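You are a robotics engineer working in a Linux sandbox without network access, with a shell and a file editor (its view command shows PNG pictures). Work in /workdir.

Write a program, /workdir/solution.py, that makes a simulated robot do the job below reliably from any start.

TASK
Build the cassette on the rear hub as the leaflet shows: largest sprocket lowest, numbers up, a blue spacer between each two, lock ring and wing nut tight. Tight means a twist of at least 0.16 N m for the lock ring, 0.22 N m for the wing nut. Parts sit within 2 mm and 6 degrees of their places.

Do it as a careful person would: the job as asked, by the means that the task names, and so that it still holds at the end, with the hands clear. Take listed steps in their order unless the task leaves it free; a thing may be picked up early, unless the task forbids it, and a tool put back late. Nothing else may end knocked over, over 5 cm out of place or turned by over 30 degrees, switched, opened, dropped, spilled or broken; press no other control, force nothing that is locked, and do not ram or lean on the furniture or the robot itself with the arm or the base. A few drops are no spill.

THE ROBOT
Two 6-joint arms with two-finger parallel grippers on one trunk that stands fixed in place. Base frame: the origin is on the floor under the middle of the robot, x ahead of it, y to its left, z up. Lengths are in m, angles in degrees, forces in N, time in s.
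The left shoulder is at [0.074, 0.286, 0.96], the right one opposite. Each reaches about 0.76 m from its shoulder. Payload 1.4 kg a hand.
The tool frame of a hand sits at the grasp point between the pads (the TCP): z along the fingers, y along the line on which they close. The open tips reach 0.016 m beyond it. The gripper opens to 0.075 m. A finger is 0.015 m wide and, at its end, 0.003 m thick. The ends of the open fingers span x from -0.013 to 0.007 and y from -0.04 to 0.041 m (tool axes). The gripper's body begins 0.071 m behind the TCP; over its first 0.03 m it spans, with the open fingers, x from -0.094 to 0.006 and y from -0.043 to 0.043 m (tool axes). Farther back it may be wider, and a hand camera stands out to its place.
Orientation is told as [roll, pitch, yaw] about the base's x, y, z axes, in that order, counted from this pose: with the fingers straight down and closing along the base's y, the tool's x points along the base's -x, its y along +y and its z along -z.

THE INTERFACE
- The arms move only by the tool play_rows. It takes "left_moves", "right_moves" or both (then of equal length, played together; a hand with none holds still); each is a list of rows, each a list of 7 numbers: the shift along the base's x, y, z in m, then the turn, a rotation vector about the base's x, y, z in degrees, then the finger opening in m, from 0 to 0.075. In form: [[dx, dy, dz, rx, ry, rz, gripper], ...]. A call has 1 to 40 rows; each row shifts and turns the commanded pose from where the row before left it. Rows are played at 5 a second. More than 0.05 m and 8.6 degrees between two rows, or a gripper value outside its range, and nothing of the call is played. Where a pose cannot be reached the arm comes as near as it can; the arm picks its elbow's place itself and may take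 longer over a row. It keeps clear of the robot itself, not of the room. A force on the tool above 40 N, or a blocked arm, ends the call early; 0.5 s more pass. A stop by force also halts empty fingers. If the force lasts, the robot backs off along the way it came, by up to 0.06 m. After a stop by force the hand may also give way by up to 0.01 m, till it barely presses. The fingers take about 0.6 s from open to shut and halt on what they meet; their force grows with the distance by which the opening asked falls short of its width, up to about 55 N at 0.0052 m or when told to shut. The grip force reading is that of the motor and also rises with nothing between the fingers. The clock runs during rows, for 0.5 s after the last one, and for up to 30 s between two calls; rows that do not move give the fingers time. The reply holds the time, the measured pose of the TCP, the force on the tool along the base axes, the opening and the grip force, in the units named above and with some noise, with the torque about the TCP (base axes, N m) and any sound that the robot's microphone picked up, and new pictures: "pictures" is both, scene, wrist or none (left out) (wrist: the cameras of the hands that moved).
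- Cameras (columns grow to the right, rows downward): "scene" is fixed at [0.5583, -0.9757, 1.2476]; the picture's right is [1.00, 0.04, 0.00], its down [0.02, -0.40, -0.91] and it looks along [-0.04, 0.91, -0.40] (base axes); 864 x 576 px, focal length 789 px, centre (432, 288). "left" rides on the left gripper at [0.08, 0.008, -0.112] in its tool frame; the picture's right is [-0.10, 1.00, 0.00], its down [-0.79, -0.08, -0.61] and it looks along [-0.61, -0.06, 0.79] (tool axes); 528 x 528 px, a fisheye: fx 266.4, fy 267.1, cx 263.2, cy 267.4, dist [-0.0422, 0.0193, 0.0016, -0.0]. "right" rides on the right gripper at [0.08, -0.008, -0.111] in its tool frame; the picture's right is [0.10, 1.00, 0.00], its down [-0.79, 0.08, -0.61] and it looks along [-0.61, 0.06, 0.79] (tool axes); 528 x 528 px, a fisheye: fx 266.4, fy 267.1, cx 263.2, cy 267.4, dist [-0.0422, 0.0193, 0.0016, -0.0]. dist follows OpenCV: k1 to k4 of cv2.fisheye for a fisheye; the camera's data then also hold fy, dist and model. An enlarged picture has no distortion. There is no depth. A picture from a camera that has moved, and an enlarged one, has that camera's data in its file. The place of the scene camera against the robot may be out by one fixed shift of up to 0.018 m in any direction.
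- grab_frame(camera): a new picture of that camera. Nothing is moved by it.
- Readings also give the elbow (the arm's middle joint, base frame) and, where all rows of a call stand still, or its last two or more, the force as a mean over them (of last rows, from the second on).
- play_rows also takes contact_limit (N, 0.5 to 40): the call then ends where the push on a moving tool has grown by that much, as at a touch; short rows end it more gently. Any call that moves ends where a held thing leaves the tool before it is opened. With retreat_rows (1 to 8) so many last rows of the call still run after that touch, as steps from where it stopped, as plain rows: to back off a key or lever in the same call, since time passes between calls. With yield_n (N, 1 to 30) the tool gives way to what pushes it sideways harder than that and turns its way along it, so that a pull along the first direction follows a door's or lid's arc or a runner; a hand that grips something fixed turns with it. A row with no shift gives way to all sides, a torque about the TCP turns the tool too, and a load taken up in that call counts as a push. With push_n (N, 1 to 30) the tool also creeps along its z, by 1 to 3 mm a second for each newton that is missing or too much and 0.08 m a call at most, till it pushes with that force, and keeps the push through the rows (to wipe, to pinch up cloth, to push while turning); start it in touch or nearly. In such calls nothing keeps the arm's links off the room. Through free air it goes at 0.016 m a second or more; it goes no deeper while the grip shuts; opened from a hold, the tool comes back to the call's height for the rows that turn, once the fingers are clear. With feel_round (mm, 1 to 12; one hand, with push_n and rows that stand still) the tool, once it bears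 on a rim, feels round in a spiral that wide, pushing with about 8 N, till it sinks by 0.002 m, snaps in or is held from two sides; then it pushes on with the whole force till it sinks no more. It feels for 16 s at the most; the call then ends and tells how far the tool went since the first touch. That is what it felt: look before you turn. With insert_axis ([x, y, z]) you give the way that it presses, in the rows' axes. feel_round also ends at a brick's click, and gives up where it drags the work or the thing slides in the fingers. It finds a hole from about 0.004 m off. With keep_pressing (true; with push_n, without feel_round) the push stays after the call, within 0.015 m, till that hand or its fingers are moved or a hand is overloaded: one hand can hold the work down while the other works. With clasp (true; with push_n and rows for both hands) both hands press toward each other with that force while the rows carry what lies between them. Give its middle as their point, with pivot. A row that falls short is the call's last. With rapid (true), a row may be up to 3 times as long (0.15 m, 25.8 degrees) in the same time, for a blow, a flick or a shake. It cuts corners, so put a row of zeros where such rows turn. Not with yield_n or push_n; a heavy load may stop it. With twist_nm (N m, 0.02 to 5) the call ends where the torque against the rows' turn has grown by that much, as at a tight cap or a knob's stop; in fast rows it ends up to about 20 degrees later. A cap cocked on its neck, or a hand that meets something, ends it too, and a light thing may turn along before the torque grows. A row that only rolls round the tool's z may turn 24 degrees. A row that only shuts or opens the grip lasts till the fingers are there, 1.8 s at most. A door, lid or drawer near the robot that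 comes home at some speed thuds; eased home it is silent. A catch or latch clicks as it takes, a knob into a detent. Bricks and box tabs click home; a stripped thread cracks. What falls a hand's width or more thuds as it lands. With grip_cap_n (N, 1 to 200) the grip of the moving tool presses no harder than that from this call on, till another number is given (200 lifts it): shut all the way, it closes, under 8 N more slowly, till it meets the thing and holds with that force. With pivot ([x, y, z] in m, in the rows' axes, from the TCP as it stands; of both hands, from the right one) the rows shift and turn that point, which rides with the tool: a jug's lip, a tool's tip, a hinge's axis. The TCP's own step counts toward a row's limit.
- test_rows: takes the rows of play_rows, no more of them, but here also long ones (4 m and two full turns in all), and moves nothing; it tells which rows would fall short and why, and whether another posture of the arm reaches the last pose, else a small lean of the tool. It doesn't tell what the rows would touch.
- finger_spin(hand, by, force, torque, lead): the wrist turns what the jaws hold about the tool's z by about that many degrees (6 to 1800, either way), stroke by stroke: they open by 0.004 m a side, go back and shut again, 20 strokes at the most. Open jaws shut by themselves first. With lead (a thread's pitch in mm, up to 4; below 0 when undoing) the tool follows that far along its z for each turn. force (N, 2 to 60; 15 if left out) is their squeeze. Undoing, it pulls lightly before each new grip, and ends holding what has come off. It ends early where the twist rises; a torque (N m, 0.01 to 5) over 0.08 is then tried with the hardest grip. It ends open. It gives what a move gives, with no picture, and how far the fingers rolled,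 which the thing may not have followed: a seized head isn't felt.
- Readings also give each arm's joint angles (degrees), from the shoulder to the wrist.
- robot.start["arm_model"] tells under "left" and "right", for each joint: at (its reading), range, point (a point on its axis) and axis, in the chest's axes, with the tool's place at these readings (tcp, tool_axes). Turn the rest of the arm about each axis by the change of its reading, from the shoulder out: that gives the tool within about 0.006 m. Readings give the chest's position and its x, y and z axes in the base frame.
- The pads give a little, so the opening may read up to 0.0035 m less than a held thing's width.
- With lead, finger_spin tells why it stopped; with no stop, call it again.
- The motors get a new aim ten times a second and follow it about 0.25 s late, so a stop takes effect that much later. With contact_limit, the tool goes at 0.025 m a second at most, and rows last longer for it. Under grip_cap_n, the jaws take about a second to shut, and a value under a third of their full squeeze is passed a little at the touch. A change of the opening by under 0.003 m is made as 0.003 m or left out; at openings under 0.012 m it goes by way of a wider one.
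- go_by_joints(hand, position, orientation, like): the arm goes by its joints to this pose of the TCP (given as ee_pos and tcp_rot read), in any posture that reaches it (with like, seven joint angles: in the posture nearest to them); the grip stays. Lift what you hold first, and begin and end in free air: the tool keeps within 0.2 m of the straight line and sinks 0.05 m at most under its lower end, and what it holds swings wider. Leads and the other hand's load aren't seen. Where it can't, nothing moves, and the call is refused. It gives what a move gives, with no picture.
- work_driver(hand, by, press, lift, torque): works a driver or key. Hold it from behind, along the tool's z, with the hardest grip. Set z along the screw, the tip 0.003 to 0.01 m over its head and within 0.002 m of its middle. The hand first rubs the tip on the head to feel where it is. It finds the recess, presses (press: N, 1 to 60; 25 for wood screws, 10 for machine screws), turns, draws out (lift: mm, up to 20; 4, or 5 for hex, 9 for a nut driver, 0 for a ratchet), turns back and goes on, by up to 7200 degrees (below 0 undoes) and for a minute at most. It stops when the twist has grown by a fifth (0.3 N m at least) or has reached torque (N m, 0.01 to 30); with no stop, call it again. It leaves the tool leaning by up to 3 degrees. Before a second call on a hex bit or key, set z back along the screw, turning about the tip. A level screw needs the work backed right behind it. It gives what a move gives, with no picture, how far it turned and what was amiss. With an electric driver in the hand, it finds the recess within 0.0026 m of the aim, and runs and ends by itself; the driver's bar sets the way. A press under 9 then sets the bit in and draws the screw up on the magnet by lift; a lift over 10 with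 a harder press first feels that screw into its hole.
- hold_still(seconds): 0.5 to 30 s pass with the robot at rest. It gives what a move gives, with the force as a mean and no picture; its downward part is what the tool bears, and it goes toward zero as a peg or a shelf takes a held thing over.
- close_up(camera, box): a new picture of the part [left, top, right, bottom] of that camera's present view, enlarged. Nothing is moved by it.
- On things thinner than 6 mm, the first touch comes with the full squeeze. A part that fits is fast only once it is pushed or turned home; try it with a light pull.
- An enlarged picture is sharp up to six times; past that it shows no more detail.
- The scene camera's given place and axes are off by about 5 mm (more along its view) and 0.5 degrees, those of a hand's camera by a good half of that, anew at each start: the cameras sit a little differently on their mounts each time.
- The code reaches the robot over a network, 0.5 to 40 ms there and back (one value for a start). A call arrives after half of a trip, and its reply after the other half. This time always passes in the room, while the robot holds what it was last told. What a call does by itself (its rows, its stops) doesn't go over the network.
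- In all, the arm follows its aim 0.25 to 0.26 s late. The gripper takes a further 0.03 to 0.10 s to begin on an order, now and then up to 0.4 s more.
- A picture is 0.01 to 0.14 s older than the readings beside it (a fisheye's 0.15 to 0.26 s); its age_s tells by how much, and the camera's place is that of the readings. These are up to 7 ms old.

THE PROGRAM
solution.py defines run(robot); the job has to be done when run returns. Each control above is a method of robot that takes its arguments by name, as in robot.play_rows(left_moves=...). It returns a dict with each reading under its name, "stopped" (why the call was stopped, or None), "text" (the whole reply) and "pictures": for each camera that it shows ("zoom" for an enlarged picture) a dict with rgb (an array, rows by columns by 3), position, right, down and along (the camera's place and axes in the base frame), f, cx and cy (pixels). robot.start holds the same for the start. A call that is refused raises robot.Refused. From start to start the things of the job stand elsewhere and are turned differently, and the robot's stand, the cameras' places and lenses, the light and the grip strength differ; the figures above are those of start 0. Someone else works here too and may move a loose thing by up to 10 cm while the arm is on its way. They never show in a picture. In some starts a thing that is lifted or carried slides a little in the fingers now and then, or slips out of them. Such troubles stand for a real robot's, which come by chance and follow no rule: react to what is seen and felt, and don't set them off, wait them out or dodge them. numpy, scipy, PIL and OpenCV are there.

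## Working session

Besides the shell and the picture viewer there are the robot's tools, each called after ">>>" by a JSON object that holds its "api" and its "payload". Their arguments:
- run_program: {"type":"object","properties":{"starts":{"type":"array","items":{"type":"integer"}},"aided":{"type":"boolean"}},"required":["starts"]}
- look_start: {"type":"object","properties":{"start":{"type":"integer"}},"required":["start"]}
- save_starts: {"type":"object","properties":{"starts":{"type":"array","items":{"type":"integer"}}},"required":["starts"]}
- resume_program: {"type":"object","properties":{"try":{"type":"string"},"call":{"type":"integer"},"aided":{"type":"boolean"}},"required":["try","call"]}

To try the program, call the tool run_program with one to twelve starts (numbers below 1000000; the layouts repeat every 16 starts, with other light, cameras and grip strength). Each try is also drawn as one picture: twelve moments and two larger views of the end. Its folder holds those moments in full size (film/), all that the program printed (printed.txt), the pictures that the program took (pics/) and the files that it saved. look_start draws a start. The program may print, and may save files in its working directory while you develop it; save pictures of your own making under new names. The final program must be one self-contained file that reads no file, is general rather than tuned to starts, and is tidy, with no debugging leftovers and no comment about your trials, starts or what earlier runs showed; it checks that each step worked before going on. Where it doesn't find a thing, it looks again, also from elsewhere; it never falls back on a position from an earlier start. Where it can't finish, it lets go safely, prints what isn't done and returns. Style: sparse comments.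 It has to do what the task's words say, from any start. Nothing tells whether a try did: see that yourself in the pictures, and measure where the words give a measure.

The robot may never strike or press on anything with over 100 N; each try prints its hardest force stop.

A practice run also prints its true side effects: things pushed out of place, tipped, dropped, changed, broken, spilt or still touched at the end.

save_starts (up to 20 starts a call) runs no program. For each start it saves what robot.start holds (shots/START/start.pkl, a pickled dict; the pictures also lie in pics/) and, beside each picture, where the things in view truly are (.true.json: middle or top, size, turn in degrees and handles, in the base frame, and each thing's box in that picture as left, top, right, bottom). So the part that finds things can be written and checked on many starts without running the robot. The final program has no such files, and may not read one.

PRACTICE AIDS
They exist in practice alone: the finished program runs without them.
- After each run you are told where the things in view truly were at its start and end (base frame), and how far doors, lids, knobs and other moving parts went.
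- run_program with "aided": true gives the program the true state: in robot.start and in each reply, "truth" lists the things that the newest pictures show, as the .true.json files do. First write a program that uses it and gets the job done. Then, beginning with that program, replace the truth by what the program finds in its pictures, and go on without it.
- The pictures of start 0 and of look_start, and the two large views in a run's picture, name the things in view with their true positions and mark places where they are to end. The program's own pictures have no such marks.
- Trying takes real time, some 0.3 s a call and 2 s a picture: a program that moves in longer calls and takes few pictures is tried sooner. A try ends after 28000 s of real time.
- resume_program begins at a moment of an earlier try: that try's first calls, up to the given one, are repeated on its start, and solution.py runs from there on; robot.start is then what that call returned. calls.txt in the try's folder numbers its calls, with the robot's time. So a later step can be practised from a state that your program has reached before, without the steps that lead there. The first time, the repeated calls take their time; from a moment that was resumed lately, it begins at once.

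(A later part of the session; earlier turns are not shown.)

```bash
cd /workdir && ls && wc -l src/*.py && cat mk.sh && cat exp/e21.py
```

```text
cal0.py
cal1.py
dev.py
devhead.py
ed.py
exp
geo0.py
kin.py
lg.sh
lib0.py
mk.sh
mont.py
old
pics
runs
shots
show.py
sm.py
solution.py
src
start0
t1.py
t10.py
t2.py
t3.py
t4.py
t5.py
t6.py
t7.py
t8.py
t9.py
vis0.py
  157 src/a_kin.py
  334 src/b_vision.py
  211 src/c_parts.py
  188 src/d_arm.py
   77 src/e_room.py
  206 src/f_bench.py
   89 src/g_hold.py
  230 src/h_job.py
  100 src/i_fit.py
   97 src/j_wide.py
   81 src/k_screw.py
  130 src/m_build.py
 1900 total
#!/bin/sh
# mk.sh exp.py [checkpoint files] : build an experiment solution
cd /workdir; cat src/[a-x]_*.py devhead.py "$1" > solution.py; shift
for f in "$@"; do echo "CK.append('$(base64 -w0 $f)')" >> solution.py; done
python3 -c "import ast;ast.parse(open('solution.py').read())"
def run(robot):
    robot=dev_start(robot); b=restore(Builder) if CK else Builder(robot)
    try:
        if b.hub is None: b.survey(b.parts)
        for p in b.parts[len(b.built):UPTO]:
            checkpoint(b,'p%d'%len(b.built))
            b.mount(p)
        checkpoint(b,'p%d'%len(b.built))
    except Exception: log(traceback.format_exc())
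    log('RESULT',len(b.built))
    b.stand_back()
UPTO=20
```

```bash
cd /workdir && cat src/c_parts.py src/d_arm.py
```

```text
# ---------------------------------------------------------------- the parts

TOOTH = (0, 0.08, 0.16, 0.24, 0.32, 0.425, 0.5), (-3.85, -3.7, -3.25, -2.35, -0.7, 2.1, 2.25)
SPLINE = 40.0
Thread = collections.namedtuple("Thread", "start pitch tight")


def notched(count, width, radius, notch):
    """Radii of a circle with evenly spread notches, the first on the x axis."""
    return np.where(abs(radius * sin(wrap(ANGLES, 360 / count))) < width / 2, notch, radius)


def oblong(length, width):
    return 0.5 / np.maximum(abs(cos(ANGLES)) / length, abs(sin(ANGLES)) / width)


def blueness(rgb):
    return np.log((2 * rgb[..., 2] + 16) / (rgb[..., 0] + rgb[..., 1] + 16))


class Part:
    """Its frame lies in the middle of its underside.

    seat: its height on the hub (mm), from the top of the freehub. mouth: the height at which it begins to go on.
    period: the turn after which its outline repeats, 0 if it is round.
    stand: how far over the table it is laid out (mm).
    pose: where it lies, if that is known. place: its pose in the hub's frame, once it is fitted.
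    """

    likely = 0.36

    def __init__(self, name, bodies, seat, period=0.0, stand=21.0, colour=None, mouth=0.0, thread=None):
        self.name, self.shape, self.seat, self.period = name, Shape(bodies), seat * MM, period
        self.radius, self.height, self.stand, self.colour = bodies[0].radius, bodies[0].high, stand * MM, colour
        self.outline, self.repeat, self.mouth, self.thread = self.shape, period, mouth * MM, thread
        self.pose, self.place, self.disturbed = None, None, False
        rim = heading(np.arange(0, 360, 30)) * self.radius
        self.hull = np.vstack([rim, rim + Z * self.height] + [b.points for b in bodies if isinstance(b, Block)])
        self.middle = Z * self.hull[:, 2].max() / 2
        self.face = heading(np.arange(0, 360, 15)) * (bodies[0].bore.radius.max() + 1.4 * MM) + Z * self.height

    def turned(self, pose, doubt=180.0, apart=1.4 * MM):
        """The pose in each turn that needs trying when its own is known to within so many degrees."""
        half = min(doubt, self.period / 2)
        count = int(np.radians(half) * self.shape.radius / apart + 0.5)
        return [pose @ flat(0 * Z, k * half / (count + 0.5)) for k in range(-count, count + 1)]

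    def either_way_up(self, pose):
        return [pose]

    def nearest(self, pose, other):
        """Of the turns that leave it as it is, the one nearest to another pose."""
        off = (pose.inv @ other).yaw
        return pose @ flat(0 * Z, off - wrap(off, self.repeat) if self.repeat else off)

    def spots(self, view, point, count):
        """Where it may lie round a point of an overhead view: (match, guesses)."""
        guesses = self.turned(flat(point), apart=2.5 * MM)
        return [(match, self.turned(pose)) for match, pose in search(view, self.outline, guesses, 0.075, count=count)
                if match > self.likely and self.has_colour(view, pose)]

    def stands_out(self, view, pose):
        """Whether it has its look as it lies on the bench."""
        return self.has_colour(view, pose)

    def has_colour(self, view, pose):
        if self.colour is None:
            return True
        rgb = sample(view.rgb, view.project(pose @ self.face)[None])[0].astype(float)
        return np.mean(self.colour(*rgb.T)) > 0.5

    def find(self, views, guesses, radius, tilt, others=()):
        """Its fit, when nothing sure is known of its turn."""
        return locate(views, self.outline, guesses, radius, (tilt, tilt, 8 if self.period else 0.01), others)


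class Sprocket(Part):
    likely = 0.24

    def __init__(self, teeth, seat):
        pitch = 360 / teeth
        circle = 6.35 / sin(pitch / 2)
        rim = circle + np.interp(abs(wrap(ANGLES, pitch)) / pitch, *TOOTH)
        holes = [((circle - 13.25) * heading(a), 4.2) for a in range(10, 360, 40) if teeth > 20]
        super().__init__(f"{teeth}-tooth sprocket", [Prism(0, 1.8, rim, notched(9, 4.4, 17.6, 16.3), holes)], seat, pitch)
        self.teeth, self.outline, self.repeat = teeth, Shape([Prism(0, 1.8, rim)]), 360 / np.gcd(teeth, 9)

    @property
    def railed(self):
        """Whether it lies on rails whose corners reach its rim."""
        return 16 <= self.teeth <= 21 and not self.disturbed

    def find(self, views, guesses, radius, tilt, others=()):
        """Fits the teeth, then tries each of them for the one at which the splines begin."""
        pose = super().find(views, guesses, radius, tilt, others).pose
        turns = [pose @ flat(0 * Z, k * self.period) for k in range(self.teeth // np.gcd(self.teeth, 9))]
        pose = max(turns, key=lambda turn: agreement(views[0], self.shape, turn, others))
        return Fit(views, self.shape, pose, [2 * MM] * 3 + [tilt, tilt, 2], others, spans=(3, 2))


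class Tall(Part):
    """A part that may have fallen over. tone: 1 if it is bluer than the wood, -1 if yellower."""

    def __init__(self, name, bodies, seat, period, stand, tone, mouth, thread=None):
        super().__init__(name, bodies, seat, period, stand, mouth=mouth, thread=thread)
        self.tone = tone

    def either_way_up(self, pose):
        return [pose] if self.period else [pose, pose @ Pose(self.height * Z, rot(180 * X))]

    def postures(self, point):
        middle = Pose(-self.middle)
        tips = [(45, 0), (68, 0), (90, 0), (90, 17), (90, -17), (112, 0)] if self.period else [(90, 0)]
        return self.turned(flat(point) @ middle, apart=2.5 * MM) + [
            flat(point, yaw) @ Pose(R=rot(X * tip) @ rot(Z * roll)) @ middle
            for tip, roll in tips for yaw in range(0, 360 if self.period else 180, 15)]

    def spots(self, view, point, count):
        tone = blueness(cv2.GaussianBlur(view.smooth, (0, 0), 1))
        wood = tone[(view.smooth[..., 0] > view.smooth[..., 1]) & (tone < -0.25)]
        odd = (tone - np.median(np.r_[wood, 0])) * self.tone > 0.22
        odd = cv2.morphologyEx(odd.astype(np.uint8), cv2.MORPH_OPEN, np.ones((4, 4)))
        _, _, boxes, middles = cv2.connectedComponentsWithStats(cv2.dilate(odd, np.ones((5, 5))))
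        size, found = view.pixel_size(point), []
        for box, middle in zip(boxes[1:], middles[1:]):
            off = (middle - view.project(point)) * [size, -size]
            fill = box[4] * size ** 2 / (self.shape.radius * 2 * self.hull[:, 2].max())
            if abs(off).max() < 0.075 and 0.25 < fill < 2 and box[2:4].max() * size < 2 * self.shape.radius + 0.025:
                found.append((0.2 - abs(off).max(), self.postures(point + np.r_[off, 0.01])))
        return found

    def stands_out(self, view, pose):
        inside = pose @ (np.vstack([0.7 * self.radius * RING + Z * self.height * share for share in (0.3, 0.7)]))
        around = pose @ self.middle + (self.shape.radius + 0.01) * heading(np.arange(0, 360, 15))
        inside, around = (np.median(blueness(sample(view.smooth, view.project(p)[None]))) for p in (inside, around))
        return (inside - around) * self.tone > 0.2

    def find(self, views, guesses, radius, tilt, others=()):
        slack = (12, 12, 12 if self.period else 0.01)
        return locate(views, self.shape, guesses, radius, slack, others, tries=6)


def all_parts():
    parts = [Part("spoke guard", [Prism(0, 2, 68.5, 17.6)], -38)]
    for k, teeth in enumerate((32, 28, 24, 21, 18, 16, 14, 12)):
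        if k:
            parts.append(Part("spacer", [Prism(0, 3, 21.0, 17.6, step=0.7, bevel=0.5)], 4.73 * k - 38.95, stand=23,
                              colour=lambda r, g, b: b > 0.95 * r))
        parts.append(Sprocket(teeth, 4.73 * k - 36))
    ring = [Prism(0, 8.9, 20.2 + 0.42 * cos(30 * ANGLES), 10.45, step=0.7), Prism(-4.2, 0, 14.0, 10.45, levels=(0,))]
    wing = zip((7.7, 20.85, 22.35, 24.6, 24, 21.8, 16.65, 14.7, 7.7), (2.1, 8.8, 10.65, 19.6, 21.7, 22.9, 22.95, 22, 11.3))
    wing = np.array([(r, y, z) for r, z in wing for y in (-1.76, 1.76)])
    nut = [Prism(0, 12, 9.3, 5.5, step=0.5, bevel=0.2), Block(wing), Block(wing * [-1, 1, 1])]
    return parts + [
        Part("lock ring", ring, 1.3, 12, stand=13, colour=lambda r, g, b: r - g > 2 * (g - b) + 15, mouth=5.5,
             thread=Thread(5.5 * MM, 1.05 * MM, 0.16)),
        Tall("sleeve", [Prism(0, 25.6, 8.4, 5.5, step=0.5, bevel=0.25)], -8.5, 0, stand=3, tone=-1, mouth=28.5),
        Part("washer", [Prism(0, 2, 10.9, 5.45, step=0.5, bevel=0.3)], 17, stand=22, mouth=28.5),
        Tall("wing nut", nut, 19, 180, stand=9, tone=1, mouth=28.5, thread=Thread(25.2 * MM, 1.0 * MM, 0.22))]


AXLE_TOP, HUB_HEIGHT = 0.0285, 0.15
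AXLE = [Prism(-8, 26.2, 4.93, levels=()), Prism(26.2, 28.5, 4.05, step=0.4, levels=(1,))]
FREEHUB = [Prism(-38, -1.5, notched(9, 5.7, 17.4, 15.0), step=0.7), Prism(-38, -12, 16.0, levels=(0,)),
           Prism(-12, 0, 16.0, 13.6, levels=(1,), bevel=0.45)]
SPOKES = [(24.5 * heading(a), 1.25) for a in np.arange(16) * 22.5]
FLANGE = [Prism(-43.6, -38, 21.03), Prism(-46.9, -43.6, 29.05, holes=SPOKES)]
BARREL = [Prism(-98, -46.8, 17.0, levels=()), Prism(-130, -101.3, 19.0, levels=())]
FOOT = Prism(-150, -130, oblong(130, 100), step=3, levels=(1,), bevel=0.5)
LOWER = [Prism(-101.3, -98, 29.05, holes=SPOKES), FOOT]
HUB_POSTS = (0, 0, 5, 0, 28), (0, 0, 17.5, -38, 0), (0, 0, 30, -130, -38), (0, 0, 82, -150, -130)
HEAD = np.vstack([0.02 * RING - 0.03 * Z, AXLE_TOP * Z])
RIBS = Shape(FREEHUB[:1], [*AXLE, *FREEHUB[1:], *FLANGE])


def green_feet(view, point):
    """Green oblongs in an overhead view that may be the hub's foot: (misfit, pose of the hub)."""
    red, green, blue = view.smooth.transpose(2, 0, 1)
    mask = ((green > 1.12 * red + 2) & (green > blue)).astype(np.uint8)
    size, found = view.pixel_size(point), []
    for outline in cv2.findContours(mask, cv2.RETR_EXTERNAL, cv2.CHAIN_APPROX_SIMPLE)[0]:
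        middle, sides, angle = cv2.minAreaRect(outline)
        misfit = norm(np.sort(sides) * size - [0.10, 0.13])
        if misfit < 0.05:
            at = point + np.r_[(middle - view.project(point)) * [size, -size], -FOOT.high]
            found.append((misfit, flat(at, -angle)))
    return found


# ---------------------------------------------------------------- the hand, in tool axes

TIP = [(4.5, 0, 16), (-5, 0, 16), (4.5, 2.9, 16), (-5, 2.9, 16), (5, 0, -4), (-21.5, 0, -4), (5, 7.3, -4), (-21.5, 4, -4)]
ROOT = [(5, 0, -3), (-20, 0, -3), (5, 7.2, -3), (-20, 4, -3), (6, 0, -66), (-74, 0, -66), (6, 25, -66), (-74, 10, -66)]
TIPS, ROOTS = ({s: Block(np.array(corners) * [1, s, 1], 0.3) for s in (1, -1)} for corners in (TIP, ROOT))
PALM = [Block(itertools.product((-94, 6), (-43, 43), (-101, -60)), 3),
        Block([(-44 + 32 * cos(a), 32 * sin(a), z) for a in range(0, 360, 45) for z in (-200, -101)], 3)]
CAMERA = [Block(itertools.product((76, 100), (-14, 14), (-136, -109)), 3),
          Block(itertools.product((-12, 76), (-5, 5), (-130, -120)), 3)]
CORNER = np.array([6.8, 0.0, 16.2]) * MM


def hand_shape(width):
    tips, roots = ([Placed(blocks[s], Pose(Y * s * width / 2)) for s in (1, -1)] for blocks in (TIPS, ROOTS))
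    return Shape(tips, roots + PALM)


def hand_points(width):
    fingers = [blocks[s].points + Y * s * width / 2 for blocks in (TIPS, ROOTS) for s in (1, -1)]
    return np.vstack(fingers + [block.points for block in PALM + CAMERA])


# ---------------------------------------------------------------- an arm and its camera

OPEN = 0.075
ZEROED = inverse(0 * Z, Pose([0.35, 0, -0.2], DOWN))[0]


def between(a, b, t):
    return Pose(a.p + t * (b.p - a.p), rot(t * rotvec(b.R @ a.R.T)) @ a.R)


def step(a, b):
    return np.r_[b.p - a.p, rotvec(b.R @ a.R.T)]


class Arm:
    """Poses are those of the TCP, corrected by how far the wrist's joints stand from their readings."""

    def __init__(self, robot, name):
        start = robot.start
        self.robot, self.name, self.lens = robot, name, start["pictures"][name]
        self.base = start["chest position"] + np.array([0.06, 0.3 * SIDE[name], 0]) @ start["chest axes"]
        self.offset, self.zero, self.tilt_info, self.tilt_sum = np.zeros(6), np.zeros(3), np.zeros((3, 3)), np.zeros(3)
        self.note(start)
        self.opening, self.still, self.aim, self.load = min(self.width, OPEN), True, self.read, np.zeros((0, 3))
        self.mount = self.given_mount = self.read.inv @ camera_pose(self.lens)
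        self.mount_score = 0.3

    def note(self, reply):
        roll, pitch, yaw = reply[self.name + "_tcp_rot"]
        self.read = Pose(reply[self.name + "_ee_pos"], rot(Z * yaw) @ rot(Y * pitch) @ rot(X * roll) @ DOWN)
        self.width, self.stopped, self.text = reply[self.name + "_width"], reply["stopped"], reply["text"]
        self.force, self.torque = (np.array(reply[f"{self.name}_wrist_{k}"]) for k in ("force", "torque"))

    def joints(self, pose):
        return inverse(self.base, pose)[0]

    def corrected(self, pose, sign=1):
        """The true pose for a reading, or with sign -1 the reading for a true pose."""
        pose = pose.shifted(self.zero * (sign < 0))
        q = self.joints(pose)
        pose = forward(self.base, q + sign * self.offset)[0] @ forward(self.base, q)[0].inv @ pose
        return pose.shifted(-self.zero * (sign > 0))

    @property
    def pose(self):
        return self.corrected(self.read)

    @property
    def target(self):
        """Where it was last sent: where it would be if nothing held it back."""
        return self.corrected(self.aim)

    def play(self, rows, **options):
        rows, self.still = [[*map(float, row), float(self.opening)] for row in rows], False
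        for k in range(0, len(rows), 40):
            try:
                self.note(self.robot.play_rows(**{self.name + "_moves": rows[k:k + 40]}, **options))
            except self.robot.Refused as refusal:
                self.stopped = str(refusal)
            if self.stopped:
                self.aim = self.read
                if "twist_nm" not in options and "grip_cap_n" not in options:
                    raise Failed(self.stopped)
                return False
        return True

    def follow(self, path, pace=1.0, **options):
        """Goes along close-lying poses, gently at both ends."""
        path = [self.aim] + [self.corrected(pose, -1) for pose in path]
        self.aim = path[-1]
        steps = np.array([step(a, b) for a, b in zip(path, path[1:])])
        cost = np.maximum(np.linalg.norm(steps[:, :3], axis=1) / 0.032, np.linalg.norm(steps[:, 3:], axis=1) / 5.5)
        run = np.r_[0, np.cumsum(cost / pace + 1e-9)]
        t = np.linspace(0, 1, int(np.ceil(run[-1])) + 1)
        at = np.interp(run[-1] * (t - 0.4 * sin(360 * t) / (2 * np.pi)), run, np.arange(len(path)))
        poses = [between(path[int(k)], path[min(int(k) + 1, len(path) - 1)], k % 1) for k in at]
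        return self.play([step(a, b) for a, b in zip(poses, poses[1:])], **options)

    def glide(self, goal, pace=0.5, **options):
        return self.follow([goal], pace, **options)

    def trace(self, path, **options):
        """Takes one row for each pose."""
        path = [self.aim] + [self.corrected(pose, -1) for pose in path]
        self.aim = path[-1]
        return self.play([step(a, b) for a, b in zip(path, path[1:])], **options)

    def rest_aim(self):
        if norm(self.read.p - self.aim.p) > 8 * MM:
            self.rest()
            self.aim = self.read

    def rest(self):
        for _ in range(4):
            if self.still:
                return
            before = self.read
            self.play(np.zeros((1, 6)))
            self.still = norm(self.read.p - before.p) < 0.25 * MM

    def settle(self, goal, across=1.5 * MM, along=2.0 * MM, tries=5):
        """Makes up for sag; each try begins with a small hop, which frees the joints."""
        if norm(goal.p - self.target.p) > 5 * MM or norm(step(self.target, goal)[3:]) > 3:
            self.glide(goal)
        self.aim = self.corrected(goal, -1)
        q = self.joints(self.aim)
        hop = self.joints(self.aim.shifted(5 * MM * Z)) - q
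        hop = np.where(abs(hop) < 0.6, np.copysign([0.3, 0.3, 0.6, 0.6, 0.6, 0.6], hop), hop)
        path = [forward(self.base, q + share * hop)[0] for share in (0, 1, 1, 0.6, 0.3, 0.1, 0, 0)]
        rows = np.array([step(a, b) for a, b in zip(path, path[1:])])
        added, far = np.zeros(6), np.inf
        for k in range(tries + 1):
            miss = step(self.read, self.aim)
            if norm(miss[:2]) < across and abs(miss[2]) < along and norm(miss[3:]) < 0.8:
                return True
            if norm(miss[:3]) > 0.03 or norm(miss[3:]) > 8:
                raise Failed(f"the {self.name} arm is held up")
            if k > 1 and norm(miss[:3]) > max(3.5 * MM, 0.75 * far):  # something holds it back
                self.play([-added / 2] * 2)
                break
            if k < tries:
                far, miss = norm(miss[:3]), miss * (0.6 if k else 0.9)
                added += miss
                self.play(rows + np.eye(len(rows))[:, :1] * miss)
                log('      settle', k, step(self.read, self.aim) * [1000, 1000, 1000, 1, 1, 1])
        return False

    def sink(self, depth):
        """Goes down in small steps; tells whether it got that deep without coming to stand on something."""
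        goal, lag = self.read.p[2] - depth, self.read.p[2] - self.aim.p[2]
        while self.read.p[2] > goal + 0.5 * MM:
            if self.read.p[2] - self.aim.p[2] > lag + 4 * MM:
                return False
            self.trace([self.target.shifted(-Z * np.clip(self.read.p[2] - goal, MM, 2.5 * MM))])
        return True

    def grip(self, opening, force=200):
        self.opening = float(np.clip(opening, 0, OPEN))
        for _ in range(2):
            if self.play(np.zeros((2, 6)), grip_cap_n=force):
                return

    def release(self, opening):
        self.grip(opening)
        self.load = np.zeros((0, 3))

    def view(self, picture):
        self.read = camera_pose(picture) @ self.given_mount.inv
        return View(picture, self.pose @ self.mount)

    def close_up(self, points, margin):
        """An enlarged picture of these points with a margin round them."""
        self.rest()
        wide, points = View(self.lens, self.pose @ self.mount), np.atleast_2d(points)
        px, middle = wide.project(points), (points.min(0) + points.max(0)) / 2
        half = max(44, np.ptp(px, axis=0).max() / 2 + margin / wide.pixel_size(middle))
        half = int(np.clip(half * (unit(middle - wide.pose.p) @ wide.pose.R[:, 2]), 25, 130))
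        middle = np.clip(np.rint((px.min(0) + px.max(0)) / 2), half, np.array(wide.rgb.shape[1::-1]) - half)
        box = [int(v) for v in (*(middle - half), *(middle + half))]
        return self.view(self.robot.close_up(camera=self.name, box=box)["pictures"]["zoom"])

    def blind(self):
        """What its hand hides."""
        return hand_shape(self.width), self.pose

    def calibrate(self):
        """Finds out from the fingertips how the camera sits on the hand."""
        self.grip(0.04)
        view = self.close_up(self.pose @ np.array([[0.005, 0.024, 0.008], [0.005, -0.024, 0.008]]), 0.01)
        shape, pose = self.blind()
        start = search(view, shape, [pose], 0.009)[0][1]
        fit = Fit([view], shape, pose, [0.005] * 3 + [0.02] * 3, spans=(5, 3, 2, 2), start=start)
        if fit.score > self.mount_score:
            self.mount, self.mount_score = fit.pose.inv @ view.pose, fit.score
        self.grip(OPEN)

    def learn_tilt(self, thing, doubt):
        """Takes a thing seen from the present pose as level, to within so many degrees."""
        q, pose = self.joints(self.pose), self.pose
        axes = np.array([rotvec(forward(self.base, q + d)[0].R @ pose.R.T) for d in np.eye(6)[3:]]).T[:2]
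        turn = rotvec(swing(thing.R[:, 2], Z))[:2] + axes @ self.offset[3:]
        self.tilt_info = 0.85 * self.tilt_info + axes.T @ axes / doubt ** 2
        self.tilt_sum = 0.85 * self.tilt_sum + axes.T @ turn / doubt ** 2
        self.offset[3:] = np.linalg.solve(self.tilt_info + np.eye(3) / 2.0 ** 2, self.tilt_sum)
        self.zero = forward(self.base, ZEROED + self.offset)[0].p - forward(self.base, ZEROED)[0].p
        return self.pose @ pose.inv @ thing
```

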